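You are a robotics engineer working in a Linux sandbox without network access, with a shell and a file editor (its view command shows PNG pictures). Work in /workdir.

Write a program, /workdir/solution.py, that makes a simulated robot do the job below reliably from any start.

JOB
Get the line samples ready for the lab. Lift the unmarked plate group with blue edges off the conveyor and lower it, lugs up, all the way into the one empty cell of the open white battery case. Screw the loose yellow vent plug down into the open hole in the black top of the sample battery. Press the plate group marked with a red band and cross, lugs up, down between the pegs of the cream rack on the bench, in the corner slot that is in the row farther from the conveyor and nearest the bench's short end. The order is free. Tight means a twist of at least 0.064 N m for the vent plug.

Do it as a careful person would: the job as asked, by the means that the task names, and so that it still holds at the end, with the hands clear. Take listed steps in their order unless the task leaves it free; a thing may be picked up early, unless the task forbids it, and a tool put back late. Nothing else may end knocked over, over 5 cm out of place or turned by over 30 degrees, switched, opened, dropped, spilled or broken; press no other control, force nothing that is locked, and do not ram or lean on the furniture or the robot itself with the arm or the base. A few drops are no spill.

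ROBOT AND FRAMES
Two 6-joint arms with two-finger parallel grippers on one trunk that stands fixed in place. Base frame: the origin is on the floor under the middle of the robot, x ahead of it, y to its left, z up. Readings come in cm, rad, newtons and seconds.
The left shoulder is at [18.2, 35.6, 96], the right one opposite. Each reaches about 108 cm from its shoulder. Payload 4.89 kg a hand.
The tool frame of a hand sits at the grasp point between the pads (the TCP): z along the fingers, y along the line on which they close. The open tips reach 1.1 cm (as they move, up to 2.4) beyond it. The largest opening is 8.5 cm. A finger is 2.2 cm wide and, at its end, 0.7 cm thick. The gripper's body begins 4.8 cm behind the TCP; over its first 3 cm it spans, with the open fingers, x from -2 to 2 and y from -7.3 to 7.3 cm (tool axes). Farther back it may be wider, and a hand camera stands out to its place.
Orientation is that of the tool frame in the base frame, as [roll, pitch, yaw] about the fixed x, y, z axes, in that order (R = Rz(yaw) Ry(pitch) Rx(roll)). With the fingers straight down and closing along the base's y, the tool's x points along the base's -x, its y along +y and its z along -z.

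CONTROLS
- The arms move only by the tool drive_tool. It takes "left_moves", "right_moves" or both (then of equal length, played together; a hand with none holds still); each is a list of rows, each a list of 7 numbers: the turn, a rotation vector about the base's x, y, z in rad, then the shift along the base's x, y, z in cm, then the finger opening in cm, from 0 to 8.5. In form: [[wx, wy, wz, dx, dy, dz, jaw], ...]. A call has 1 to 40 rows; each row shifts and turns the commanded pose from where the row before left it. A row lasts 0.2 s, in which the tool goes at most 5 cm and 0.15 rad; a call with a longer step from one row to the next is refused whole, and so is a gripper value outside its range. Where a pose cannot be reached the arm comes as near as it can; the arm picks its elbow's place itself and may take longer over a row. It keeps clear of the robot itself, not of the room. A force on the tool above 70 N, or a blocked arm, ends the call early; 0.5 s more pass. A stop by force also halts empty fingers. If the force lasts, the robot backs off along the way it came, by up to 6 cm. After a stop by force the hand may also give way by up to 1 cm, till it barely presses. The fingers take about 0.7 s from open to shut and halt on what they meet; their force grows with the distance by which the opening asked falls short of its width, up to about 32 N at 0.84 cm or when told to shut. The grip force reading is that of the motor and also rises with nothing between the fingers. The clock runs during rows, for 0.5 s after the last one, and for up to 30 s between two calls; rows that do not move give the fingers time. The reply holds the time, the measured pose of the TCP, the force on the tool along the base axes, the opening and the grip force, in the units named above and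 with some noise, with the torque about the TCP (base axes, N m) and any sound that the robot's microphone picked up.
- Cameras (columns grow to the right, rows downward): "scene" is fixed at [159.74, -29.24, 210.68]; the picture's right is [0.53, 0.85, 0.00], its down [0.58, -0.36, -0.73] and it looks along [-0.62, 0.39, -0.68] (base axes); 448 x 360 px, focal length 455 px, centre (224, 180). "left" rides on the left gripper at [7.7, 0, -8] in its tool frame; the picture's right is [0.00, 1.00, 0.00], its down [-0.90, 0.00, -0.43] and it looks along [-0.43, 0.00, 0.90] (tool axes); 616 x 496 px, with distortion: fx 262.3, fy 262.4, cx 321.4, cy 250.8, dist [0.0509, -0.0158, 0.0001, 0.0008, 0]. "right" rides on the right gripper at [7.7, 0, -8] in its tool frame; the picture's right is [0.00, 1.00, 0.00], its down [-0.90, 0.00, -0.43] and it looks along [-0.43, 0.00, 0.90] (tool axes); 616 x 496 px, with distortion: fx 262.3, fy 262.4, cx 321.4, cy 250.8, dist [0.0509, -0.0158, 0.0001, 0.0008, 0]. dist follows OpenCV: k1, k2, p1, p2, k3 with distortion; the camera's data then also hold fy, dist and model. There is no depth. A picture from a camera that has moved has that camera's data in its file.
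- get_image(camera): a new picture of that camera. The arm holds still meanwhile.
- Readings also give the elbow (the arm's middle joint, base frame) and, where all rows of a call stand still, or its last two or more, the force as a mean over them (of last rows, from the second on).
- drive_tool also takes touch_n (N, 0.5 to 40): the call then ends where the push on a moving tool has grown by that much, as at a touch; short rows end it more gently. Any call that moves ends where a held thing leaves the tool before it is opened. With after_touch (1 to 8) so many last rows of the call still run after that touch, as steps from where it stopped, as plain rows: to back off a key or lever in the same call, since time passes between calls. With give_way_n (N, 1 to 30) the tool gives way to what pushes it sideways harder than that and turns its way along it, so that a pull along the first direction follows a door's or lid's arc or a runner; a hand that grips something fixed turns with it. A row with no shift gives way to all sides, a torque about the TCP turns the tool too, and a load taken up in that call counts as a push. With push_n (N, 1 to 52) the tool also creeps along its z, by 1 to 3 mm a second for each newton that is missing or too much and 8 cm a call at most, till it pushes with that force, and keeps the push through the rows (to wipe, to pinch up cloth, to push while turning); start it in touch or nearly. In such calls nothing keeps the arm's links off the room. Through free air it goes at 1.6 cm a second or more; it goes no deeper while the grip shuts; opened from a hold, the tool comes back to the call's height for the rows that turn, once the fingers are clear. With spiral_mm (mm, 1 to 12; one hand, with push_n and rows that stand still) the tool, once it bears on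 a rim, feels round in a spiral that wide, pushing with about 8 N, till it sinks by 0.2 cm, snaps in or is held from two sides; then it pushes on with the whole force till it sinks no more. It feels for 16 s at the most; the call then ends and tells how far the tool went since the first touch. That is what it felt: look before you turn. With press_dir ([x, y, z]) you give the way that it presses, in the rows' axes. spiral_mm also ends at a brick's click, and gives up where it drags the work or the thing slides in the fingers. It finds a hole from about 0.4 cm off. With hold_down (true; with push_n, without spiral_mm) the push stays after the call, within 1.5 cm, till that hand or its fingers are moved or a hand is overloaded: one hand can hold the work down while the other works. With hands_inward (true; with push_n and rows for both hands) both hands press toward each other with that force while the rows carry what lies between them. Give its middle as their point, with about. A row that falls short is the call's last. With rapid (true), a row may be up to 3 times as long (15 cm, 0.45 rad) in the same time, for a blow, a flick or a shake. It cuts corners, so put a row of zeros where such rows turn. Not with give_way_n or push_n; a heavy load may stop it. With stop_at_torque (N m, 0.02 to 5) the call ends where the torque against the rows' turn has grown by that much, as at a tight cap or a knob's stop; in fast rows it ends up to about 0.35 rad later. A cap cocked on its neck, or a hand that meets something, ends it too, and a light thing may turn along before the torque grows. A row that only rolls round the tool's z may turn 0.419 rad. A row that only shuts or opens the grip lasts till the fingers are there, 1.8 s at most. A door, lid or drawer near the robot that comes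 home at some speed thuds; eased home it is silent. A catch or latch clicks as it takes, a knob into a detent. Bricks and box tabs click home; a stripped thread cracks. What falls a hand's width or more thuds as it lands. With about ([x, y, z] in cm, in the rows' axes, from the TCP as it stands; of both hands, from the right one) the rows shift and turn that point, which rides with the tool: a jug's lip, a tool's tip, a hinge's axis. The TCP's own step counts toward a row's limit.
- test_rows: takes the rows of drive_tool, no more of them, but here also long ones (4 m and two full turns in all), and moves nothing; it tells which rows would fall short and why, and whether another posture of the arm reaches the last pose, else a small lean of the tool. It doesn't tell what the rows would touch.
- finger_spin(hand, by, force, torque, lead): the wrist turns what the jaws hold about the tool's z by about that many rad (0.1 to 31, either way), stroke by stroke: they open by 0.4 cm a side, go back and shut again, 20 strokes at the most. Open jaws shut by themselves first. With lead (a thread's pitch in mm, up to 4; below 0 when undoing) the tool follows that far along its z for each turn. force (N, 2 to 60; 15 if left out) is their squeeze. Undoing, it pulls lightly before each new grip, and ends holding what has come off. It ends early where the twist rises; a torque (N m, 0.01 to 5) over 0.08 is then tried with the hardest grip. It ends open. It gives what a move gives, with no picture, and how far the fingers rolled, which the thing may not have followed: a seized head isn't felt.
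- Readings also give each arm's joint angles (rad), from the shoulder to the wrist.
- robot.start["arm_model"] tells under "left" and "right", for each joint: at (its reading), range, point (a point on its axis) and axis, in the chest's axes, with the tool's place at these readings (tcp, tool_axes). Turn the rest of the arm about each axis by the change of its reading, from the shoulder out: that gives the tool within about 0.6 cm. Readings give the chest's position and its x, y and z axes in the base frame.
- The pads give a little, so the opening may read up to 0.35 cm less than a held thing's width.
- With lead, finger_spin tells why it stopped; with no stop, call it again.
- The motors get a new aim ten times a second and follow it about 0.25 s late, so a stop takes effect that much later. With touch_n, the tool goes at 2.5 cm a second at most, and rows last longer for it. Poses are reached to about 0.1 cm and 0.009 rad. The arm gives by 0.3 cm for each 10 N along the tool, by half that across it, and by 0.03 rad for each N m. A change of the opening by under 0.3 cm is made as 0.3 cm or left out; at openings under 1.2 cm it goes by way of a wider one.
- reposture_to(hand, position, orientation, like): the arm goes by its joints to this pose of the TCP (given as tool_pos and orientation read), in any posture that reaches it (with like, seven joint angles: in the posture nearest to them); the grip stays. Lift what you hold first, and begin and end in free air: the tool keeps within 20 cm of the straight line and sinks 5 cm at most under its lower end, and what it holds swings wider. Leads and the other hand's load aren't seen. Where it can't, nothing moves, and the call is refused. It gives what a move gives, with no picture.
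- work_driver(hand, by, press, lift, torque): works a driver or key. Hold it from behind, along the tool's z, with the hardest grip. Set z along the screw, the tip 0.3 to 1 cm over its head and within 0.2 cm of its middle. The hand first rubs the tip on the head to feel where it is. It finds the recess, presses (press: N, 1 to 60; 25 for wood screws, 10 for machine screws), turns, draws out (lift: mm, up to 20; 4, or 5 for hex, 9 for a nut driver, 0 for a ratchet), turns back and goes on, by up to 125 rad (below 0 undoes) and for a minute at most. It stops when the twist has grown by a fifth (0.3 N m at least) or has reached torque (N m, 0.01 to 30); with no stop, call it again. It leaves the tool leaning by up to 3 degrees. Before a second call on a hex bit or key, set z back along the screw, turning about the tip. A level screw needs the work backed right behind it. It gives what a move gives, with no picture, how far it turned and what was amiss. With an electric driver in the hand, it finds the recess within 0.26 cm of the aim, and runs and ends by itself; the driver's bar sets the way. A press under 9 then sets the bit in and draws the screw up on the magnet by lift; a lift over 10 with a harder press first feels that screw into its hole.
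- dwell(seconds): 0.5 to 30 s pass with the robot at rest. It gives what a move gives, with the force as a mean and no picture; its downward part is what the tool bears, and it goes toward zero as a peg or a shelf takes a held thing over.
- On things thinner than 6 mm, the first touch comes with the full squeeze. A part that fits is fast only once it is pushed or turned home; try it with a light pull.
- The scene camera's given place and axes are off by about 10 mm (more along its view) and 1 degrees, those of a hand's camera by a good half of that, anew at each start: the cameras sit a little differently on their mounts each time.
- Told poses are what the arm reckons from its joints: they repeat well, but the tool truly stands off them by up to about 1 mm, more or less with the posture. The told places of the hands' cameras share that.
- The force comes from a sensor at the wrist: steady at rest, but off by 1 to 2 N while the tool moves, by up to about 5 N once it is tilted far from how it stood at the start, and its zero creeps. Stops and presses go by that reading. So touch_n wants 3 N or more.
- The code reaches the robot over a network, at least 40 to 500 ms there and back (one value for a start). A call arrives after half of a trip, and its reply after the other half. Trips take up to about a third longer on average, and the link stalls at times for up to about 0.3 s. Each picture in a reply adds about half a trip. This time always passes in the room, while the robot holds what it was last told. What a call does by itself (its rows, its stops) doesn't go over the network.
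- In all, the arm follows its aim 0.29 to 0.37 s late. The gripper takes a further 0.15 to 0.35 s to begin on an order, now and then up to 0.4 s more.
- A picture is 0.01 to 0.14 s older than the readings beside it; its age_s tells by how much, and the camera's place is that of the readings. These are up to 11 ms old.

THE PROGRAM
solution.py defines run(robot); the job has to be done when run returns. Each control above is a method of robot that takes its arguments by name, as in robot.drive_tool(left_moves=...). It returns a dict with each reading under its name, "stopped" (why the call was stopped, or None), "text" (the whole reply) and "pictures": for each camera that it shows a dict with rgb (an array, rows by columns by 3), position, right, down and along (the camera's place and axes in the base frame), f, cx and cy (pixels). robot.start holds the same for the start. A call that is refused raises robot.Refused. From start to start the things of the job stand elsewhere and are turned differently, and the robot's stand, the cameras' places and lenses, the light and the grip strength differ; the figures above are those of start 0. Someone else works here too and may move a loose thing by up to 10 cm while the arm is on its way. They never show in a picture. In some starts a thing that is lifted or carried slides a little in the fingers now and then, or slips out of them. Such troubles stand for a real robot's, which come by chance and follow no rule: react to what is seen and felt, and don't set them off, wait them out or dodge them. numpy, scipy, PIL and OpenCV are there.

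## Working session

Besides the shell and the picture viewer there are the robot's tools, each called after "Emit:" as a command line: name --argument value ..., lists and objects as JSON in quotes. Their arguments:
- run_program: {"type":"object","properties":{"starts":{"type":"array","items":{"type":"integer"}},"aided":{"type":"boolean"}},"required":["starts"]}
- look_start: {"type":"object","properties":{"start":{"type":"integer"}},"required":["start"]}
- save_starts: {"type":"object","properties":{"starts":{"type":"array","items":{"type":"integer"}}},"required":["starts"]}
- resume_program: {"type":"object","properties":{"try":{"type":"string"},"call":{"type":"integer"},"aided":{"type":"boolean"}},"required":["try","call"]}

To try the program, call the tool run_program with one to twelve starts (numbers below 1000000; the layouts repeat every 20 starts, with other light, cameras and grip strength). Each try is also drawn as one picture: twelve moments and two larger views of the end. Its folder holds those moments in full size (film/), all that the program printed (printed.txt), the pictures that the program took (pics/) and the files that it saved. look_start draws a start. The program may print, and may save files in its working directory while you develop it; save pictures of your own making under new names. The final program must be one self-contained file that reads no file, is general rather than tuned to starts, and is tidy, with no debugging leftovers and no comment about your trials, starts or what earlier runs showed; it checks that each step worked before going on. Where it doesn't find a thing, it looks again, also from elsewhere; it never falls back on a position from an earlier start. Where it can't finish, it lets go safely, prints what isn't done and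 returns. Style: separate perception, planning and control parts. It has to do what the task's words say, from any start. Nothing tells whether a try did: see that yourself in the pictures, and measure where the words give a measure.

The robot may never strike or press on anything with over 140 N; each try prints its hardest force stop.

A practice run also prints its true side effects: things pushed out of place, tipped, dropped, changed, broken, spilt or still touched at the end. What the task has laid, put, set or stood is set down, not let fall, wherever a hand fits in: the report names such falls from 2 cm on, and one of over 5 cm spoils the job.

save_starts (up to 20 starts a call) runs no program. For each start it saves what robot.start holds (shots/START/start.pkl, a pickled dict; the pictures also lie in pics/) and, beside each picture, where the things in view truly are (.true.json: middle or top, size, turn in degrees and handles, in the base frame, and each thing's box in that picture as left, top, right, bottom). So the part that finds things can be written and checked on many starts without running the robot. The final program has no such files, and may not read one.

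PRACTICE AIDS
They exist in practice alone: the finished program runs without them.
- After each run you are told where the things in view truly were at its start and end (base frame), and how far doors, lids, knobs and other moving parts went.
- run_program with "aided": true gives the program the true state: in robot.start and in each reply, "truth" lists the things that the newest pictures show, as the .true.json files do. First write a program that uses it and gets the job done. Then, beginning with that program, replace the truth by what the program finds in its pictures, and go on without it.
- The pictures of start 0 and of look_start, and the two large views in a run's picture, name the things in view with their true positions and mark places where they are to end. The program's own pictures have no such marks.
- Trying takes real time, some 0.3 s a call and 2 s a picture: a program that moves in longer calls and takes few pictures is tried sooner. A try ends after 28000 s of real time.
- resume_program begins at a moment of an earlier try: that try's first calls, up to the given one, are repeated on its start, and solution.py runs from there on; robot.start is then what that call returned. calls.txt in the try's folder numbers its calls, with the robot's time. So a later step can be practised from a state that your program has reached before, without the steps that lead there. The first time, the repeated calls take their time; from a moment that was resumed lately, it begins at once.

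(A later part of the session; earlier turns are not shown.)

```bash
cd /workdir; ls -la dev | head -80; wc -l dev/s*.py; cat dev/b.sh
```

```text
total 388
drwxr-xr-x  2 agent agent  4096 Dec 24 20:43 .
drwxr-xr-x 10 agent agent  4096 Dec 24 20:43 ..
-rwxr-xr-x  1 agent agent   185 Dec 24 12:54 b.sh
-rw-r--r--  1 agent agent  2760 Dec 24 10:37 base.py
-rw-r--r--  1 agent agent  4679 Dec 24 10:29 cal.py
-rw-r--r--  1 agent agent   954 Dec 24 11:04 col.py
-rw-r--r--  1 agent agent  2739 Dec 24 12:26 data.py
-rw-r--r--  1 agent agent  3006 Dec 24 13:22 dbg.py
-rw-r--r--  1 agent agent   782 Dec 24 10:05 e1.py
-rw-r--r--  1 agent agent  3181 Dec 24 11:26 e10.py
-rw-r--r--  1 agent agent  1660 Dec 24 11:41 e11.py
-rw-r--r--  1 agent agent  2757 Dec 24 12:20 e12.py
-rw-r--r--  1 agent agent  1299 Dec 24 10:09 e2.py
-rw-r--r--  1 agent agent   652 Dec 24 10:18 e3.py
-rw-r--r--  1 agent agent   847 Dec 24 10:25 e4.py
-rw-r--r--  1 agent agent   644 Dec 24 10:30 e5.py
-rw-r--r--  1 agent agent  2081 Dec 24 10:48 e6.py
-rw-r--r--  1 agent agent  1870 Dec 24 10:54 e7.py
-rw-r--r--  1 agent agent  1916 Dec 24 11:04 e8.py
-rw-r--r--  1 agent agent  2319 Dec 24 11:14 e9.py
-rw-r--r--  1 agent agent   514 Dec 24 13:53 ed.py
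-rw-r--r--  1 agent agent   997 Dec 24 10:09 ik.py
-rw-r--r--  1 agent agent  1399 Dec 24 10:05 kin.py
-rwxr-xr-x  1 agent agent   198 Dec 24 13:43 lg.sh
-rw-r--r--  1 agent agent   758 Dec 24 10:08 mont.py
-rw-r--r--  1 agent agent  1018 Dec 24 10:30 ortho.py
-rw-r--r--  1 agent agent  4665 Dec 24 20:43 s1_geom.py
-rw-r--r--  1 agent agent  7386 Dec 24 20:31 s2a_cam.py
-rw-r--r--  1 agent agent  9850 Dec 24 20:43 s2b_fit.py
-rw-r--r--  1 agent agent 10678 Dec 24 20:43 s2c_things.py
-rw-r--r--  1 agent agent  5748 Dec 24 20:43 s2d_fallen.py
-rw-r--r--  1 agent agent  9597 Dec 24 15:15 s3_plan.py
-rw-r--r--  1 agent agent  9568 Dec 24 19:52 s3b_grips.py
-rw-r--r--  1 agent agent  3723 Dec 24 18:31 s4_ctrl.py
-rw-r--r--  1 agent agent  7137 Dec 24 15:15 s5a_place.py
-rw-r--r--  1 agent agent 18431 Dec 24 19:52 s5b_job.py
-rw-r--r--  1 agent agent   878 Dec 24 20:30 sh.py
-rw-r--r--  1 agent agent   777 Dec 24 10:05 t1.py
-rw-r--r--  1 agent agent   818 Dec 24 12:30 t10.py
-rw-r--r--  1 agent agent  1611 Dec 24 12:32 t11.py
-rw-r--r--  1 agent agent  2421 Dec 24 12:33 t12.py
-rw-r--r--  1 agent agent  1039 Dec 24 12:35 t13.py
-rw-r--r--  1 agent agent  1234 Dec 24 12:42 t14.py
-rw-r--r--  1 agent agent  1132 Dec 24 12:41 t15.py
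-rw-r--r--  1 agent agent  1459 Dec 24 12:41 t16.py
-rw-r--r--  1 agent agent   325 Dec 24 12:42 t17.py
-rw-r--r--  1 agent agent  2027 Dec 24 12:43 t18.py
-rw-r--r--  1 agent agent   836 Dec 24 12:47 t19.py
-rw-r--r--  1 agent agent   334 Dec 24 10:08 t2.py
-rw-r--r--  1 agent agent  2749 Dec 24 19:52 t20.py
-rw-r--r--  1 agent agent   840 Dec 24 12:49 t21.py
-rw-r--r--  1 agent agent   686 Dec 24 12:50 t22.py
-rw-r--r--  1 agent agent   392 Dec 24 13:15 t23.py
-rw-r--r--  1 agent agent  1462 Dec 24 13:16 t24.py
-rw-r--r--  1 agent agent   838 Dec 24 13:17 t25.py
-rw-r--r--  1 agent agent   460 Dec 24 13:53 t26.py
-rw-r--r--  1 agent agent  1639 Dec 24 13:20 t26b.py
-rw-r--r--  1 agent agent   544 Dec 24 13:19 t27.py
-rw-r--r--  1 agent agent   934 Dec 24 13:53 t28.py
-rw-r--r--  1 agent agent   891 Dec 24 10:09 t3.py
-rw-r--r--  1 agent agent  1432 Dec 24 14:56 t30.py
-rw-r--r--  1 agent agent   713 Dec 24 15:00 t31.py
-rw-r--r--  1 agent agent   345 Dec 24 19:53 t32.py
-rw-r--r--  1 agent agent   454 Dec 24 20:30 t33.py
-rw-r--r--  1 agent agent  1040 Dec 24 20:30 t34.py
-rw-r--r--  1 agent agent   528 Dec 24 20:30 t35.py
-rw-r--r--  1 agent agent  1421 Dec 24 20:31 t36.py
-rw-r--r--  1 agent agent  1040 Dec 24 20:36 t37.py
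-rw-r--r--  1 agent agent   510 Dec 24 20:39 t38.py
-rw-r--r--  1 agent agent  1883 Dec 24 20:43 t39.py
-rw-r--r--  1 agent agent   360 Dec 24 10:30 t4.py
-rw-r--r--  1 agent agent   499 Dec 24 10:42 t5.py
-rw-r--r--  1 agent agent   381 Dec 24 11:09 t6.py
-rw-r--r--  1 agent agent   885 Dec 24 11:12 t7.py
-rw-r--r--  1 agent agent   359 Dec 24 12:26 t8.py
-rw-r--r--  1 agent agent   376 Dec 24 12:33 t9.py
-rw-r--r--  1 agent agent   683 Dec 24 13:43 tr.py
-rw-r--r--  1 agent agent   429 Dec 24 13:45 x1.py
-rw-r--r--  1 agent agent   656 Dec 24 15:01 x2.py
  147 dev/s1_geom.py
  148 dev/s2a_cam.py
  194 dev/s2b_fit.py
  207 dev/s2c_things.py
   99 dev/s2d_fallen.py
  184 dev/s3_plan.py
  177 dev/s3b_grips.py
   90 dev/s4_ctrl.py
  138 dev/s5a_place.py
  404 dev/s5b_job.py
   13 dev/sh.py
 1801 total
#!/bin/bash
cd /workdir; cat dev/s[1-5]*.py dev/dbg.py $@ > solution.py; python -m pyflakes solution.py 2>/dev/null | head; python -c "import ast;ast.parse(open('solution.py').read())"
```

```bash
cd /workdir; cat dev/s1_geom.py dev/s2a_cam.py dev/s2b_fit.py
```

```text
"""Gets the line samples ready for the lab.

The program has four parts: the sizes of the things and of the robot, perception, planning and control.
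The job at the end of the file puts them together. Lengths are in cm, angles in degrees, forces in N.
"""
import itertools
from contextlib import contextmanager, suppress
from dataclasses import dataclass, field, replace
from functools import cache, cached_property

import cv2
import numpy as np
from scipy.ndimage import gaussian_filter, maximum_filter
from scipy.optimize import least_squares
from scipy.sparse.csgraph import dijkstra
from scipy.spatial.distance import cdist
from scipy.spatial.transform import Rotation

# ======================================================================================================
# Sizes and small helpers
# ======================================================================================================

UP = np.array([0.0, 0.0, 1.0])
BENCH_Z, BELT_Z = 90.0, 92.0

GROUP = np.array([11.8, 3.8, 13.3])          # body of a plate group: length, thickness, height
LUG_X, LUG_WIDTH, LUG_HEIGHT = 4.35, 1.2, 1.8
CASE = np.array([27.7, 12.9, 16.0])
CASE_FLOOR, CELLS, PITCH = 0.4, 6, 4.54      # the vent holes have the pitch of the cells
BATTERY = np.array([28.4, 13.7, 17.4])
PLUG_RADIUS, PLUG_HEIGHT = 1.35, 1.6
RACK, RACK_PLATE = np.array([36.4, 31.2, 5.6]), 0.8
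THREAD_LEAD = 0.4


class Trouble(Exception):
    """A step did not work out; the message says what was seen or felt."""


@contextmanager
def attempting(what):
    """Prints a trouble and goes on after the block."""
    try:
        yield
    except Trouble as trouble:
        print(f'Trying to {what}: {trouble}.')


def direction(heading):
    a = np.radians(heading)
    return np.array([np.cos(a), np.sin(a), 0.0])


def bearing(vector):
    return float(np.degrees(np.arctan2(vector[1], vector[0])))


def wrap(angle, period=360.0):
    return (angle + period / 2) % period - period / 2


def turn(heading):
    return Rotation.from_euler('z', heading, degrees=True).as_matrix()


def at_height(point, z):
    return np.array([point[0], point[1], z], float)


def sind(angle):
    return np.sin(np.radians(angle))


def cosd(angle):
    return np.cos(np.radians(angle))


@dataclass
class Pose:
    """A tool pose whose fingers close level: they lean from straight down by `tilt` toward `heading`."""
    point: np.ndarray
    heading: float
    tilt: float

    @classmethod
    def of(cls, point, axes, near_heading):
        heading = near_heading + wrap(bearing(axes[:, 1]) - 90 - near_heading)
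        return cls(point, heading, float(np.degrees(np.arctan2(axes[:, 2] @ direction(heading), -axes[2, 2]))))

    @property
    def axes(self):
        return Rotation.from_euler('ZY', [self.heading, 180 - self.tilt], degrees=True).as_matrix()

    def shifted(self, shift):
        return replace(self, point=self.point + shift)

    def drawn_back(self, distance):
        return self.shifted(-distance * self.axes[:, 2])

    def turned_about(self, centre, angle):
        return Pose(centre + turn(angle) @ (self.point - centre), self.heading + angle, self.tilt)


@dataclass
class Box:
    """A box: the middle of its foot, the heading of its first side, its size, its corners' radius and how it leans."""
    foot: np.ndarray
    heading: float
    size: np.ndarray
    rounding: float = 0.0
    lean: np.ndarray = field(default_factory=lambda: np.eye(3))

    @classmethod
    def of(cls, foot, axes, size):
        heading = bearing(axes[:, 1]) - 90
        return cls(foot, heading, size, lean=turn(-heading) @ axes)

    @classmethod
    def around(cls, middle, axes, size):
        return cls.of(middle - axes[:, 2] * size[2] / 2, axes, size)

    @property
    def axes(self):
        return turn(self.heading) @ self.lean

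    @property
    def middle(self):
        return self.point(0, 0, self.size[2] / 2)

    @property
    def tilt(self):
        return float(np.degrees(np.arccos(np.clip(self.lean[2, 2], -1, 1))))

    def point(self, x, y=0.0, z=0.0):
        return self.foot + self.axes @ [x, y, z]

    def facing(self, heading):
        spin = turn(heading - self.heading)
        return replace(self, heading=heading, lean=spin.T @ self.lean @ spin)

    def distance(self, points):
        d = np.abs((points - self.foot) @ self.axes - [0, 0, self.size[2] / 2]) - np.asarray(self.size) / 2
        flat = d[..., :2] + self.rounding
        flat = np.linalg.norm(np.maximum(flat, 0), axis=-1) + np.minimum(flat.max(axis=-1), 0) - self.rounding
        return np.hypot(np.maximum(flat, 0), np.maximum(d[..., 2], 0)) + np.minimum(np.maximum(flat, d[..., 2]), 0)


# ======================================================================================================
# Perception: pictures and camera mounts
# ======================================================================================================

class View:
    """One picture of a hand camera, with the camera's place corrected by the measured mount."""

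    def __init__(self, picture, gap):
        self.rgb = np.ascontiguousarray(picture['rgb'], np.uint8)
        self.told_place = np.array(picture['position'], float)
        self.told_axes = Rotation.from_matrix(
            np.array([picture['right'], picture['down'], picture['along']]).T).as_matrix()
        self.lens = np.array([[picture['f'], 0, picture['cx'] - 0.5],
                              [0, picture.get('fy', picture['f']), picture['cy'] - 0.5], [0, 0, 1]])
        self.distortion = np.array(picture.get('dist', np.zeros(5)), float)
        self.free = free_of_fingers(self.rgb.shape[:2], gap)
        self.layers = {}
        self.mount(np.zeros(6))

    def mount(self, error):
        self.axes = self.told_axes @ Rotation.from_rotvec(error[:3]).as_matrix()
        self.place = self.told_place + self.told_axes @ error[3:]

    def normalised(self, pixels):
        flat = cv2.undistortPoints(np.asarray(pixels, float).reshape(-1, 1, 2), self.lens, self.distortion)
        return np.c_[flat.reshape(-1, 2), np.ones(len(flat))]

    def project(self, points):
        """Pixels of points; what lies behind or far beside the camera comes out far off the picture."""
        q = (points - self.place) @ self.axes
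        x = q[..., :2] / np.maximum(q[..., 2:], 0.4 * np.linalg.norm(q[..., :2], axis=-1, keepdims=True) + 1e-6)
        k1, k2, p1, p2, k3 = self.distortion
        a, b = x[..., :1], x[..., 1:]
        r2 = np.minimum(a * a + b * b, 2.6)
        x = x * (1 + r2 * (k1 + r2 * (k2 + r2 * k3))) + np.concatenate(
            [2 * p1 * a * b + p2 * (r2 + 2 * a * a), p1 * (r2 + 2 * b * b) + 2 * p2 * a * b], -1)
        return x * np.diag(self.lens)[:2] + self.lens[:2, 2]

    def sees(self, pixels):
        return sample(self.free, pixels) > 254

    def layer(self, name):
        """The picture reduced to one quality, such as its lightness or how yellow it is."""
        if name not in self.layers:
            self.layers[name] = LAYERS[name](*cv2.split(self.balanced)).astype(np.float32)
        return self.layers[name]

    @cached_property
    def balanced(self):
        """Colours from 0 to about 1, with the light surfaces made grey."""
        rgb = cv2.GaussianBlur(self.rgb.astype(np.float32), (0, 0), 0.7)
        pixels = rgb[self.free > 0][::7]
        high, low = pixels.max(1), pixels.min(1)
        plain = pixels[(low > 0.6 * high) & (high < 248) & (high > 70)]
        white = np.median(plain / plain.mean(1, keepdims=True), 0) if len(plain) > 200 else np.ones(3)
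        return (rgb / white / np.clip(np.percentile(high, 90), 140, 240)).astype(np.float32)

    @cached_property
    def features(self):
        grey = cv2.createCLAHE(2.0, (4, 4)).apply(cv2.cvtColor(self.rgb, cv2.COLOR_RGB2GRAY))
        finder = cv2.SIFT_create(1500, contrastThreshold=0.015, enable_precise_upscale=True)
        points, marks = finder.detectAndCompute(grey, cv2.erode(self.free, np.ones((15, 15), np.uint8)))
        if len(points) < 2:
            return np.zeros((0, 3)), np.zeros(0), np.zeros((0, 128))
        return (self.normalised([p.pt for p in points]), np.array([p.size for p in points]),
                np.sqrt(marks / marks.sum(1, keepdims=True)))


def relief(image, operation, width):
    return cv2.morphologyEx(image, operation, cv2.getStructuringElement(cv2.MORPH_ELLIPSE, (width, width)))


LAYERS = {
    'light': lambda r, g, b: (r + g + b) / 3,
    'dark': lambda r, g, b: 1 - (r + g + b) / 3,
    'black': lambda r, g, b: np.clip((0.55 - np.maximum(np.maximum(r, g), b)) / 0.15, 0, 1),
    'light lines': lambda r, g, b: np.clip(relief((r + g + b) / 3, cv2.MORPH_TOPHAT, 9) / 0.15, 0, 1),
    'dark spots': lambda r, g, b: np.clip(relief((r + g + b) / 3, cv2.MORPH_BLACKHAT, 25) / 0.25, 0, 1),
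    'yellow': lambda r, g, b: np.clip(3.6 * (np.minimum(1.1 * r, g) - b - 1.2 * np.maximum(r - g, 0)) / (r + 0.1) - 0.25, 0, 1),
    'red': lambda r, g, b: np.clip(2.5 * (r - np.maximum(g, b) - np.maximum(g - b, 0)) / (r + 0.1) - 0.2, 0, 1),
    'violet': lambda r, g, b: np.clip((0.95 * b - np.maximum(r, g) - 3 * np.maximum(g - r - 0.03 * b, 0)) / 0.18, 0, 1),
}


def sample(image, pixels):
    """Values of an image at pixels of any array shape; zero outside it."""
    flat = np.asarray(pixels, np.float32).reshape(-1, 2)
    rows = np.resize(flat, (len(flat) // 1024 + 1, 1024, 2)) if len(flat) else np.zeros((1, 1, 2), np.float32)
    return cv2.remap(image, rows, None, cv2.INTER_LINEAR).reshape(-1)[:len(flat)].reshape(np.shape(pixels)[:-1])


def free_of_fingers(shape, gap):
    """Mask of the part of a hand camera's picture that the fingers do not cover."""
    mask = np.full(shape, 255, np.uint8)
    share = np.clip(gap / 8.5, 0, 1)
    shut = np.array([(-4, 276), (38, 276), (62, 342), (125, 360), (330, 492), (330, 500), (-4, 500)])
    wide = np.array([(84, 292), (130, 292), (176, 352), (240, 376), (330, 392), (330, 500), (104, 500)])
    outline = shut + share * (wide - shut)
    for side in (-1, 1):
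        cv2.fillPoly(mask, [np.round(outline * [side, 1] + [320, 0]).astype(np.int32)], 0)
    mask[425:] = 0
    mask[[0, 1]] = mask[:, [0, 1, -2, -1]] = 0
    return cv2.erode(mask, np.ones((13, 13), np.uint8))


def off_epipolar(a, b, in_a, in_b):
    """How far, in pixels, pairs of image points are from showing one point in space."""
    base = b.place - a.place
    line_a = np.cross(in_b @ b.axes.T, base) @ a.axes
    line_b = np.cross(base, in_a @ a.axes.T) @ b.axes
    norm = np.sqrt((line_a[:, :2] ** 2).sum(1) + (line_b[:, :2] ** 2).sum(1) + 1e-9)
    return (line_b * in_b).sum(1) / norm * a.lens[0, 0]


def matches(a, b):
    (rays_a, size_a, marks_a), (rays_b, size_b, marks_b) = a.features, b.features
    if not len(rays_a) or not len(rays_b) or np.linalg.norm(a.place - b.place) < 3:
        return None
    likeness = marks_a @ marks_b.T
    i, j = np.arange(len(rays_a)), likeness.argmax(1)
    best, mutual = likeness[i, j], likeness.argmax(0)[j] == i
    likeness[i, j] = 0
    good = mutual & (1 - best < 0.64 * (1 - likeness.max(1)))
    good &= np.abs(off_epipolar(a, b, rays_a[i], rays_b[j])) < 15
    i, j = i[good], j[good]
    return a, b, rays_a[i], rays_b[j], 1 / np.hypot(1, (size_a[i] + size_b[j]) / 12)


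class Camera:
    """A hand camera. It learns how it sits on its mount from features that several of its pictures share."""
    SPREAD = np.array([0.01, 0.01, 0.01, 0.5, 0.5, 0.5])

    def __init__(self):
        self.error = np.zeros(6)

    def calibrate(self, views):
        pairs = [pair for pair in itertools.starmap(matches, itertools.combinations(views, 2)) if pair and len(pair[2]) > 5]

        def misfit(error):
            for view in views:
                view.mount(error)
            return np.concatenate([off_epipolar(*pair[:4]) * pair[4] for pair in pairs] + [0.3 * error / self.SPREAD])

        for tolerance in (3.0, 1.0, 0.3):
            self.error = least_squares(misfit, self.error, loss='cauchy', f_scale=tolerance, x_scale=self.SPREAD).x
        misfit(self.error)


# ======================================================================================================
# Perception: finding things from above, and fitting their edges
# ======================================================================================================

class Ground:
    """A patch of the room seen from above, onto which the pictures are laid at a given height."""
    CELL = 0.25

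    def __init__(self, views, low=(15, -80), high=(135, 90)):
        self.views, self.low = views, np.array(low, float)
        self.grid = np.stack(np.meshgrid(*(np.arange(a, b, self.CELL) for a, b in zip(low, high))), -1)

    def evidence(self, layer, *levels):
        """How well the pictures agree that a quality is there; what few pictures see counts for less."""
        total, count = np.zeros((2, *self.grid.shape[:2]), np.float32)
        for view, z in itertools.product(self.views, levels):
            points = np.dstack([self.grid, np.full(self.grid.shape[:2], z)])
            pixels = view.project(points)
            seen = view.sees(pixels) & (np.linalg.norm(points - view.place, axis=-1) < 75)
            total += seen * np.sqrt(sample(view.layer(layer), pixels).clip(0))
            count += seen
        return (total / (count + 0.3 * len(levels))) ** 2

    def stencil(self, patches, heading, radius):
        """Patches (x, y, length, width, weight) as a kernel; each weight is spread over its patch."""
        n = int(radius / self.CELL) + 1
        local = np.stack(np.meshgrid(*[np.arange(-n, n + 1) * self.CELL] * 2), -1) @ turn(heading)[:2, :2]
        kernel = np.zeros(local.shape[:2], np.float32)
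        for x, y, length, width, weight in patches:
            inside = np.clip((np.array([length, width]) / 2 - np.abs(local - [x, y])) / self.CELL + 0.5, 0, 1).prod(-1)
            kernel += weight * inside / inside.sum()
        return kernel

    def search(self, clues, headings, count=3, apart=3.0):
        """The best places (score, point, heading) for clues, which are pairs of an evidence map and patches."""
        radius = max(np.hypot(abs(x) + a / 2, abs(y) + b / 2) for _, patches in clues for x, y, a, b, _ in patches)
        best, angle = np.full((2, *self.grid.shape[:2]), -9.0)
        for heading in headings:
            score = sum(cv2.filter2D(image, -1, self.stencil(patches, heading, radius), borderType=cv2.BORDER_CONSTANT)
                        for image, patches in clues)
            angle[score > best] = heading
            best = np.maximum(best, score)
        places = []
        for _ in range(count):
            peak = np.unravel_index(best.argmax(), best.shape)
            places.append((float(best[peak]), self.grid[peak], float(angle[peak])))
            best[np.linalg.norm(self.grid - self.grid[peak], axis=-1) < apart] = -9.0
        return places


@dataclass
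class Edges:
    """Sample points on edges of a thing, in its own frame, that show as a step or a line in one layer."""
    layer: str
    points: np.ndarray
    tangents: np.ndarray
    inward: np.ndarray      # toward the side where the layer is high
    faces: np.ndarray       # two normals: the edge shows where the first faces the camera and the second does not
    line_width: float = 0.0


def edges(layer, segments, spacing=0.5, line_width=0.0):
    """Edges from segments (start, end, inward, shown face, hidden face)."""
    rows = []
    for a, b, *rest in (np.array(segment, float) for segment in segments):
        count = max(1, int(np.linalg.norm(b - a) / spacing))
        rows += [[a + (b - a) * (k + 0.5) / count, (b - a) / np.linalg.norm(b - a), *rest] for k in range(count)]
    rows = np.array(rows)
    return Edges(layer, rows[:, 0], rows[:, 1], rows[:, 2], rows[:, 3:], line_width)


def mirrored(segments):
    """The segments with their mirror images in x and y."""
    return [np.array(segment) * [x, y, 1] for segment in segments for x in (-1, 1) for y in (-1, 1)]


def box_outline(low, high, keep):
    """The edges of a box whose shown and hidden face `keep` accepts."""
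    corners, segments = np.array([low, high], float), []
    for (i, j), first, second in itertools.product(itertools.permutations(range(3), 2), (0, 1), (0, 1)):
        a, b = corners.copy()
        a[i] = b[i] = corners[first, i]
        a[j] = b[j] = corners[second, j]
        faces = (2 * first - 1) * np.eye(3)[i], (2 * second - 1) * np.eye(3)[j]
        if keep(*faces):
            segments.append((a, b, -faces[0] - faces[1], *faces))
    return segments


def painted(corners):
    """The edges of a convex patch on a level face."""
    corners = np.array(corners, float)
    return [(a, b, corners.mean(0) - (a + b) / 2, UP, -UP) for a, b in zip(corners, np.roll(corners, -1, 0))]


def rectangle(length, width, z):
    return [(x * length / 2, y * width / 2, z) for x, y in ((-1, -1), (1, -1), (1, 1), (-1, 1))]


def cylinder_outline(x, y, radius, height, foot=0.0):
    segments = []
    for angle, (z, cap) in itertools.product(range(0, 360, 15), ((foot, -UP), (foot + height, UP))):
        out, across = direction(angle), 0.1 * direction(angle + 90)
        middle = np.array([x, y, z]) + radius * out
        segments += [(middle - across, middle + across, -out - cap, *faces) for faces in ((out, cap), (cap, out))]
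    return segments


@dataclass
class Fit:
    point: np.ndarray
    axes: np.ndarray
    score: float            # near 1 where the edges that should show do so, near 0 where none does
    weakest: float          # the same for the part of the model that agrees least
    samples: int

    def box(self, size):
        return Box.of(self.point, self.axes, size)


PROFILE = np.linspace(-1, 1, 81)


def nudged(point, axes, step, pivot):
    """A pose after a step (x, y, z, and turns about x, y, z in degrees) in its own frame."""
    turned = axes @ Rotation.from_rotvec(step[3:], degrees=True).as_matrix()
    return point + axes @ step[:3] + (axes - turned) @ pivot, turned


def probe(view, part, point, axes, spans, pivot, screens):
    """Edge strength across each visible sample, and how far along that profile a step of the pose moves it."""
    world = point + part.points @ axes.T
    toward = view.place - world
    distance = np.linalg.norm(toward, axis=1)
    facing = np.einsum('nkj,nj->nk', part.faces @ axes.T, toward) / distance[:, None]
    flat = (part.faces[:, 0] == -part.faces[:, 1]).all(1)
    pixels = view.project(world)
    shown = (facing[:, 0] > 0.25 * flat) & (facing[:, 1] < 0) & view.sees(pixels) & (distance < 70)
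    for screen in screens:
        sight = world[:, None] + toward[:, None] * np.linspace(0.04, 0.9, 16)[:, None]
        shown &= screen.distance(sight.reshape(-1, 3)).reshape(len(world), -1).min(1) > 0
    if not shown.any():
        return None
    local, world, pixels, scale = part.points[shown], world[shown], pixels[shown], view.lens[0, 0] / distance[shown]
    run = view.project(world + 0.05 * part.tangents[shown] @ axes.T) - pixels
    run /= np.linalg.norm(run, axis=1, keepdims=True) + 1e-9
    across = run[:, ::-1] * [1, -1]
    across *= np.sign(((view.project(world + 0.05 * part.inward[shown] @ axes.T) - pixels) * across).sum(1))[:, None]
    moves = np.zeros((len(world), 6))
    for k in np.flatnonzero(spans):
        moved, turned = nudged(point, axes, 0.01 * np.eye(6)[k], pivot)
        moves[:, k] = ((view.project(moved + local @ turned.T) - pixels) * across).sum(1) / 0.01
    extent = np.maximum(np.abs(moves) @ spans, 4.0)
    blur = np.maximum(np.maximum(extent / 14, 1.0), 0.04 * scale)

    def values(offset):
        centres = pixels[:, None] + (PROFILE * extent[:, None] + offset[:, None])[..., None] * across[:, None]
        spread = (0.12 * scale).clip(1.0, 4.0)[:, None, None] * run[:, None]
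        return sum(sample(view.layer(part.layer), centres + k * spread) for k in (-1, 0, 1)) / 3

    if part.line_width:
        half = np.maximum(part.line_width * scale, 1.5 * blur)
        strength = values(0 * half) - (values(half) + values(-half)) / 2
    else:
        strength = (values(blur) - values(-blur) + values(0.5 * blur) - values(-0.5 * blur)) / 1.5
    strength = strength.clip(0) * view.sees(pixels[:, None] + (PROFILE * extent[:, None])[..., None] * across[:, None])
    strength /= strength.max(1, keepdims=True) + 0.04
    return strength, moves / extent[:, None], np.sqrt(scale / 10).clip(0.5, 1.3)


def fit_edges(views, model, point, axes, spans, screens=(), finest=0.04):
    """Moves a model, by up to about `spans`, to where its edges agree best with the pictures."""
    spans = np.array(spans, float)
    free, pivot = np.flatnonzero(spans), 0.7 * max(part.points[:, 2].max() for part in model) * UP
    ticks = np.linspace(-1, 1, 9 if len(free) < 4 else 7 if len(free) < 5 else 5)
    steps = np.zeros((len(ticks) ** len(free), 6))
    steps[:, free] = list(itertools.product(ticks, repeat=len(free)))
    while True:
        found = [(*seen, np.full(len(seen[0]), k)) for view in views for k, part in enumerate(model)
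                 if (seen := probe(view, part, point, axes, spans, pivot, screens))]
        if not found:
            return Fit(point, axes, 0.0, 0.0, 0)
        strength, moves, weight, part = (np.concatenate(column) for column in zip(*found))
        index = ((moves * spans).astype(np.float32) @ steps.T.astype(np.float32) * 40 + 40.5).astype(np.intp)
        agreement = np.take_along_axis(strength, index, 1)
        scores = weight @ agreement / weight.sum() - 0.002 * (steps ** 2).sum(1)
        best = scores.argmax()
        point, axes = nudged(point, axes, steps[best] * spans, pivot)
        if spans[:3].max() < 4 * finest:
            weakest = min(agreement[part == k, best].mean() for k in set(part))
            return Fit(point, axes, float(scores[best]), float(weakest), len(weight))
        spans = spans * 0.5
```

```bash
cd /workdir; cat dev/s2c_things.py dev/s2d_fallen.py
```

```text
# ======================================================================================================
# Perception: the things of the job
# ======================================================================================================

CELL_X = (np.arange(CELLS) - (CELLS - 1) / 2) * PITCH
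VENT_Y = 2.27
SLOTS = [(x, y) for x in (-10.25, 10.25) for y in (-11.25, -3.75, 3.75, 11.25)]
END, SIDE = np.eye(3)[:2]


def pegs_of(slot):
    """The pegs round a slot of the rack, as (x, y, length, width)."""
    x, y = slot
    return [(x + a, y + b, 1.4, 0.6) for a in (-3.5, 3.5) for b in (-2.45, 2.45)] + [(x + a, y, 0.6, 2.2) for a in (-6.5, 6.5)]


def upright(first, second):
    return first[2] == second[2] == 0


def upper(first, second):
    return first[2] + second[2] > 0


def upper_without(face):
    return lambda first, second: upper(first, second) and not (first + second) @ face


def rim_edges(normal, offsets, half):
    """The tops of thin white walls: lines when seen from above, steps at their far side when seen at a slant."""
    out, up = cosd(30) * normal, sind(30) * UP
    walls = [(x * normal + CASE[2] * UP - half, x * normal + CASE[2] * UP + half) for x in offsets]
    return [edges('light', [(a, b, normal, out + up, out - up) for a, b in walls], line_width=0.9),
            edges('light', [(a + 0.14 * k * normal, b + 0.14 * k * normal, -k * normal - UP, UP, k * out + up)
                            for a, b in walls for k in (-1, 1)])]


PEGS = [peg for slot in SLOTS for peg in pegs_of(slot)]
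SEPARATORS = mirrored([((5.85, 1.55, 0.5), (5.85, 1.55, 13), -END - SIDE, END, SIDE),
                       ((5.85, 1.55, 0.5), (5.85, 1.55, 13), -END - SIDE, 0.7 * (END + SIDE), END),
                       ((5.5, 1.6, 0.5), (5.5, 1.6, 12), END - SIDE, END, -SIDE),
                       ((5.9, 0, 0.4), (5.9, 1.5, 0.4), UP, END, -UP),
                       ((5.8, 0, 13.6), (5.8, 1.5, 13.6), -UP, END, UP),
                       ((0, 1.5, 13.6), (3.4, 1.5, 13.6), -UP - SIDE, UP, SIDE),
                       ((0, 1.5, 13.6), (3.4, 1.5, 13.6), -UP - SIDE, SIDE, UP),
                       ((0, 1.8, 12.8), (5.2, 1.8, 12.8), UP - SIDE, SIDE, -SIDE)])
SEAMS = [((5.85 * x, y, 1), (5.85 * x, y, 12.8), SIDE, x * END, -x * END) for x in (-1, 1) for y in 0.68 * np.arange(-2, 3)]
PLATES = box_outline((-5.35, -1.9, 0), (5.35, 1.9, 12.3), lambda a, b: (a[1] or b[1]) and not upper(a, b))
CROSSES = mirrored([((-4, 1.85, 1.95), (4, 1.85, 10.05), UP, SIDE, -SIDE)])
BLUE_GROUP_MODEL = [edges('violet', SEPARATORS, 0.4), edges('violet', SEAMS, 1.0, 0.34)]
RED_GROUP_MODEL = [edges('violet', SEPARATORS, 0.8), edges('dark', PLATES, 0.8), edges('red', CROSSES, 1.0, 0.9),
                   edges('red', painted(rectangle(2.5, 3.5, GROUP[2])), 0.2)]
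CASE_MODEL = rim_edges(END, np.r_[CELL_X - PITCH / 2, CELL_X[-1] + PITCH / 2] * 1.005, 6.1 * SIDE)
CASE_MODEL += rim_edges(SIDE, (-6.3, 6.3), 13.5 * END)
RACK_MODEL = [edges('dark', [side for x, y, a, b in pegs_of(slot) for side in box_outline(
    (x - a / 2, y - b / 2, RACK_PLATE + 0.2), (x + a / 2, y + b / 2, RACK_PLATE + 3.6), upright)], 1.6) for slot in SLOTS]
PLUG_MODEL = [edges('yellow', cylinder_outline(0, 0, PLUG_RADIUS, PLUG_HEIGHT - 0.15))]
BATTERY_MODEL = [edges('dark', box_outline((-14.1, -6.8, 15.6), (14.1, 6.8, 17.3), upper_without(face)), 1.0) for face in (END, SIDE)]
BATTERY_MODEL += [edges('yellow', [s for x in CELL_X for s in cylinder_outline(x, VENT_Y, PLUG_RADIUS, PLUG_HEIGHT, BATTERY[2])])]


def search_red_group(ground, level):
    band = [(0, 0, 2.3, 3.2, 1.0), (-3, 0, 2, 3, -0.5), (3, 0, 2, 3, -0.5)]
    body = [(-3, 0, 3, 3, 0.5), (3, 0, 3, 3, 0.5), (0, -3.2, 10, 1.5, -0.5), (0, 3.2, 10, 1.5, -0.5)]
    top = level + GROUP[2]
    return ground.search([(ground.evidence('red', top), band), (ground.evidence('violet', top), body)], range(0, 180, 10))


def search_blue_group(ground, level):
    body = [(0, 0, 11.5, 3, 1.0), (0, -3.2, 11, 2, -0.4), (0, 3.2, 11, 2, -0.4), (-8, 0, 3, 3, -0.2), (8, 0, 3, 3, -0.2)]
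    top = level + GROUP[2]
    return ground.search([(ground.evidence('violet', top - 0.3), body), (ground.evidence('red', top), [(0, 0, 3, 3, -2.0)])],
                         range(0, 180, 10), count=4)


def search_case(ground, level):
    lines = [(x, 0, 0.5, 12.5, 0.1) for x in np.r_[CELL_X - PITCH / 2, CELL_X[-1] + PITCH / 2]]
    lines += [(0, y, 27, 0.5, 0.2) for y in (-6.3, 6.3)] + [(0, y, 27, 0.6, -0.2) for y in (-7.1, -5.5, 5.5, 7.1)]
    lines += [(x, 0, 0.6, 13, -0.15) for x in (-14.4, 14.4)]
    return ground.search([(ground.evidence('light lines', level + CASE[2]), lines)], range(0, 180, 3))


def search_rack(ground, level):
    pegs = [(x, y, a + 0.3, b + 0.3, 1 / len(PEGS)) for x, y, a, b in PEGS] + [(0, 0, *RACK[:2], -1.0)]
    return ground.search([(ground.evidence('dark spots', level + 1.5, level + 3), pegs)], range(0, 180, 3))


def search_plug(ground, level):
    disc = [(0, 0, 2, 2, 1.0)] + [(x, y, 1.5, 1.5, -0.25) for x, y in ((3, 0), (-3, 0), (0, 3), (0, -3))]
    return ground.search([(ground.evidence('yellow', level + PLUG_HEIGHT / 2), disc)], [0])


def search_battery(ground, level):
    row = [(x, VENT_Y, 2, 2, 0.2) for x in CELL_X]
    lid = [(0, -2.5, 19, 5, 0.4), (0, 5.2, 26, 2, 0.2), (-13, 0, 1.6, 5, 0.2), (13, 0, 1.6, 5, 0.2),
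           (0, 8.5, 26, 2, -0.2), (0, -8.5, 26, 2, -0.2), (-16, 0, 3, 12, -0.2), (16, 0, 3, 12, -0.2)]
    top = level + BATTERY[2]
    return ground.search([(ground.evidence('yellow', top + 1.0), row), (ground.evidence('black', top), lid)], range(0, 360, 4))


@dataclass(frozen=True, eq=False)
class Kind:
    """What is known about a thing before it is seen."""
    name: str
    size: tuple
    level: float            # the height that it stands at unless it has been carried
    search: object
    model: list
    least_score: float
    least_part: float = 0.0
    turn_span: float = 6.0
    lean_span: float = 0.0

    @property
    def least_samples(self):
        """With fewer visible edge points than this, a picture says nothing about the thing."""
        return 6 * max(self.size) ** 0.7

    def fit(self, views, box, screens, span=1.3):
        lean, rise = (0, 0) if box.foot[2] == self.level else (self.lean_span, 1)
        spans = np.array([1.3, 1.3, rise, lean, lean, self.turn_span]) * span / 1.3
        return fit_edges(views, self.model, box.foot, box.axes, spans, screens)

    def convincing(self, fit, leniency=1.0):
        return fit.samples >= 20 and fit.score >= self.least_score and fit.weakest * leniency >= self.least_part

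    def refit(self, views, box, screens):
        """The thing's exact place if it still stands at about `box`, else None."""
        fit = self.fit(views, box, screens)
        return fit.box(self.size) if self.convincing(fit, 2.5) and np.linalg.norm(fit.point - box.foot) < 1.8 else None

    def best(self, rated_fits):
        found = [(rating * (fit.score + fit.weakest), fit) for rating, fit in rated_fits if self.convincing(fit)]
        return max(found, key=lambda pair: pair[0])[1].box(self.size) if found else None

    def find(self, views, screens):
        """The thing's place anywhere on its usual level, or None."""
        return self.best((strength, self.fit(views, Box(at_height(point, self.level), heading, self.size), screens))
                         for strength, point, heading in self.search(Ground(views), self.level))


WITH_LUGS = GROUP + LUG_HEIGHT * UP
RED_GROUP = Kind('red-marked plate group', WITH_LUGS, BENCH_Z, search_red_group, RED_GROUP_MODEL, 0.45, lean_span=7)
BLUE_GROUP = Kind('blue-edged plate group', WITH_LUGS, BELT_Z, search_blue_group, BLUE_GROUP_MODEL, 0.55, lean_span=7)
OPEN_CASE = Kind('open case', CASE, BENCH_Z, search_case, CASE_MODEL, 0.52)
PEG_RACK = Kind('rack', RACK, BENCH_Z, search_rack, RACK_MODEL, 0.36, 0.17)
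LOOSE_PLUG = Kind('loose vent plug', (2.7, 2.7, PLUG_HEIGHT), BENCH_Z, search_plug, PLUG_MODEL, 0.68, turn_span=0)
SAMPLE_BATTERY = Kind('sample battery', BATTERY + 2.3 * UP, BENCH_Z, search_battery, BATTERY_MODEL, 0.35, 0.2)


@dataclass
class Hold:
    """How a thing sits in a hand: its foot and axes in the tool frame."""
    point: np.ndarray
    axes: np.ndarray

    @classmethod
    def of(cls, point, axes, tcp, tool_axes):
        return cls((point - tcp) @ tool_axes, tool_axes.T @ axes)

    def seen_from(self, tcp, tool_axes):
        return tcp + tool_axes @ self.point, tool_axes @ self.axes

    def pose_for(self, hand, box):
        """The tool pose at which the thing stands upright as `box`."""
        axes = turn(box.heading) @ self.axes.T
        return unwound(hand, Pose.of(box.foot - axes @ self.point, axes, 0.0))


def cell_texture(views, case, x):
    """How strongly the top of a cell is striped by plates."""
    points = np.array([[case.point(x + a, y, 13.6) for a in np.arange(-1.5, 1.5, 0.1)] for y in np.arange(-3, 3.1, 0.5)])
    stripes = []
    for view in views:
        sight = view.place - points
        at_rim = (points + sight * (CASE[2] - 13.6) / sight[..., 2:] - case.foot) @ turn(case.heading)
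        pixels = view.project(points)
        seen = view.sees(pixels) & (np.abs(at_rim[..., :2] - [x, 0]) < [1.8, 5.8]).all(-1) & (np.linalg.norm(sight, axis=-1) < 40)
        light = sample(view.layer('light'), pixels)
        stripes += list(np.abs(light[:, :-6] + light[:, 6:] - 2 * light[:, 3:-3])[seen[:, :-6] & seen[:, 6:]])
    return np.mean(stripes) if len(stripes) > 30 else np.inf


def empty_cells(views, case):
    """The places along the case of the cells that show no plates."""
    texture = np.array([cell_texture(views, case, x) for x in CELL_X])
    if not np.isfinite(texture).all():
        raise Trouble('the pictures do not show all cells of the case')
    return list(CELL_X[texture < 0.3 * np.median(texture)])


def open_vents(views, battery):
    """The places along the battery of the vents that show dark, and from no side a yellow plug."""
    def most(layer, x):
        pixels = [view.project(battery.point(x, VENT_Y, BATTERY[2] + 1.2)) for view in views]
        return max(sample(view.layer(layer), pixel) * view.sees(pixel) for view, pixel in zip(views, pixels))

    return [x for x in CELL_X if most('black', x) > 0.4 > most('yellow', x)]


def rack_slot(rack, conveyor):
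    """The corner slot in the row farther from the conveyor, at the end of the bench where the robot stands."""
    x = max((-10.25, 10.25), key=lambda x: abs((rack.point(x) - conveyor.foot) @ direction(conveyor.heading)))
    y = min((-11.25, 11.25), key=lambda y: np.linalg.norm(rack.point(x, y)[:2]))
    return Box(rack.point(x, y, RACK_PLATE), rack.heading, WITH_LUGS)


# ======================================================================================================
# Perception: things that have fallen
# ======================================================================================================

class Space:
    """A block of the room above the bench, without what the known things fill."""
    CELL = 0.7

    def __init__(self, views, screens, low=(25, -70), high=(125, 80)):
        self.views, self.screens, self.low = views, screens, np.array([*low, BENCH_Z - 2])
        ranges = (np.arange(a, b, self.CELL) for a, b in zip(self.low, [*high, BENCH_Z + 36]))
        self.grid = np.stack(np.meshgrid(*ranges, indexing='ij'), -1)
        self.empty = np.all([screen.distance(self.grid) > 0.3 for screen in screens], axis=0)

    def evidence(self, layer):
        """High where many of the pictures show a colour."""
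        total = 0
        for view in self.views:
            pixels = view.project(self.grid)
            total = total + view.sees(pixels) * sample(relief(view.layer(layer), cv2.MORPH_DILATE, 5), pixels)
        return gaussian_filter((total / len(self.views)) ** 2 * self.empty, 1.0, mode='constant')

    def values(self, evidence, points):
        cells = ((points - self.low) / self.CELL + 0.5).astype(np.intp)
        return evidence.ravel()[np.ravel_multi_index(np.moveaxis(cells, -1, 0), evidence.shape, mode='clip')]

    def peaks(self, evidence, count):
        tops = (evidence == maximum_filter(evidence, 5)) & (evidence > 0.2 * evidence.max())
        return self.grid[tops][np.argsort(-evidence[tops])[:count]]


def climb(rate, middles, random):
    """Poses (middles, axes) that `rate` likes, the best first: random ones at the given middles, bettered step by step."""
    axes = Rotation.random(len(middles), random).as_matrix()
    kept = np.argsort(-rate(middles, axes))[:150]
    middles, axes = middles[kept], axes[kept]
    for spread in np.repeat([2.0, 1.4, 1.0, 0.6, 0.3], 3):
        steps = spread * random.normal(size=(40, 6)) * (np.arange(40) > 0)[:, None]
        near = middles[:, None] + steps[:, :3], axes[:, None] @ Rotation.from_rotvec(0.14 * steps[:, 3:]).as_matrix()
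        rates = rate(*near)
        middles, axes = (each[np.arange(len(kept)), rates.argmax(1)] for each in near)
    order = np.argsort(-rates.max(1))
    return middles[order], axes[order]


def find_fallen_group(kind, space):
    """A plate group in any attitude, or None. One that rests on a face is preferred to one that leans."""
    marks = [(space.evidence(layer), np.vstack([part.points[::3] for part in kind.model if part.layer == layer]) - kind.size[2] / 2 * UP)
             for layer in ('violet', 'red') if any(part.layer == layer for part in kind.model)]

    def rate(middles, axes):
        sunk = BENCH_Z - 0.7 - middles[..., 2] + np.abs(axes[..., 2, :]) @ (kind.size - LUG_HEIGHT * UP) / 2
        return sum(space.values(evidence, middles[..., None, :] + points @ axes.swapaxes(-1, -2)).mean(-1)
                   for evidence, points in marks) - 0.02 * sunk.clip(0)

    def fit(box, turns):
        return fit_edges(space.views, kind.model, box.foot, box.axes, np.r_[1.4, 1.4, 1.4, turns], space.screens)

    random, boxes = np.random.default_rng(0), []
    blobs = space.peaks(gaussian_filter(sum(evidence for evidence, _ in marks), 5, mode='constant'), 3)
    for blob in blobs:
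        for middle, axes in zip(*climb(rate, blob + random.normal(0, 3.5, (20000, 3)), random)):
            box = Box.around(middle, axes, kind.size)
            if all(np.linalg.norm(box.foot - known.foot) > 2.5 or abs(box.axes[:, 0] @ known.axes[:, 0]) < 0.95 for known in boxes):
                boxes.append(box)
    boxes = sorted(boxes, key=lambda box: -rate(box.middle, box.axes))[:12]
    leaning = sorted((fit(box, [10, 10, 10]) for box in boxes), key=lambda fit: -fit.score)[:3]
    rated = []
    for box in (each.box(kind.size) for each in leaning):
        upright = np.eye(3)[np.abs(box.axes[2]).argmax()]
        righting = Rotation.align_vectors([UP], [box.axes @ upright * np.sign(box.axes[2] @ upright)])[0]
        rated += [(1.0, fit(box, [6, 6, 6])), (1.1, fit(Box.around(box.middle, righting.as_matrix() @ box.axes, kind.size), 6 * upright))]
    return kind.best(rated)


def find_fallen_plug(kind, space):
    """The vent plug on an end or on its side, or None."""
    attitudes = [(np.eye(3), 0)] + [(turn(heading) @ [[0, 0, 1], [0, 1, 0], [-1, 0, 0]], 20) for heading in range(0, 180, 30)]
    boxes = [(Box.around(peak, axes, kind.size), swing) for peak in space.peaks(space.evidence('yellow'), 6) for axes, swing in attitudes]
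    return kind.best((1.0, fit_edges(space.views, kind.model, box.foot, box.axes, [1.2, 1.2, 1.2, swing, 0, 0], space.screens))
                     for box, swing in boxes)


def find_fallen(kind, space):
    return (find_fallen_plug if kind is LOOSE_PLUG else find_fallen_group)(kind, space)


def with_open_end_as_foot(plug, views):
    """The plug is a cap, dull inside. An end that no picture shows counts as half as bright as its wall."""
    def shine(point, outward):
        seen = [(view, view.project(point)) for view in views if outward @ (view.place - point) > 0.2 * np.linalg.norm(view.place - point)]
        return [sample(view.layer('yellow') * view.layer('light'), pixel) for view, pixel in seen if view.sees(pixel)]

    axis = plug.axes[:, 2]
    wall = shine(plug.middle + (PLUG_RADIUS * UP if abs(axis[2]) < 0.5 else 0.8 * UP + 1.2 * END), UP) or [0.0]
    foot, top = (np.mean(shine(plug.middle + side * axis * PLUG_HEIGHT / 2, side * axis) or 0.5 * np.mean(wall)) for side in (-1, 1))
    return plug if foot < top else Box.around(plug.middle, plug.axes * [-1, 1, -1], plug.size)
```

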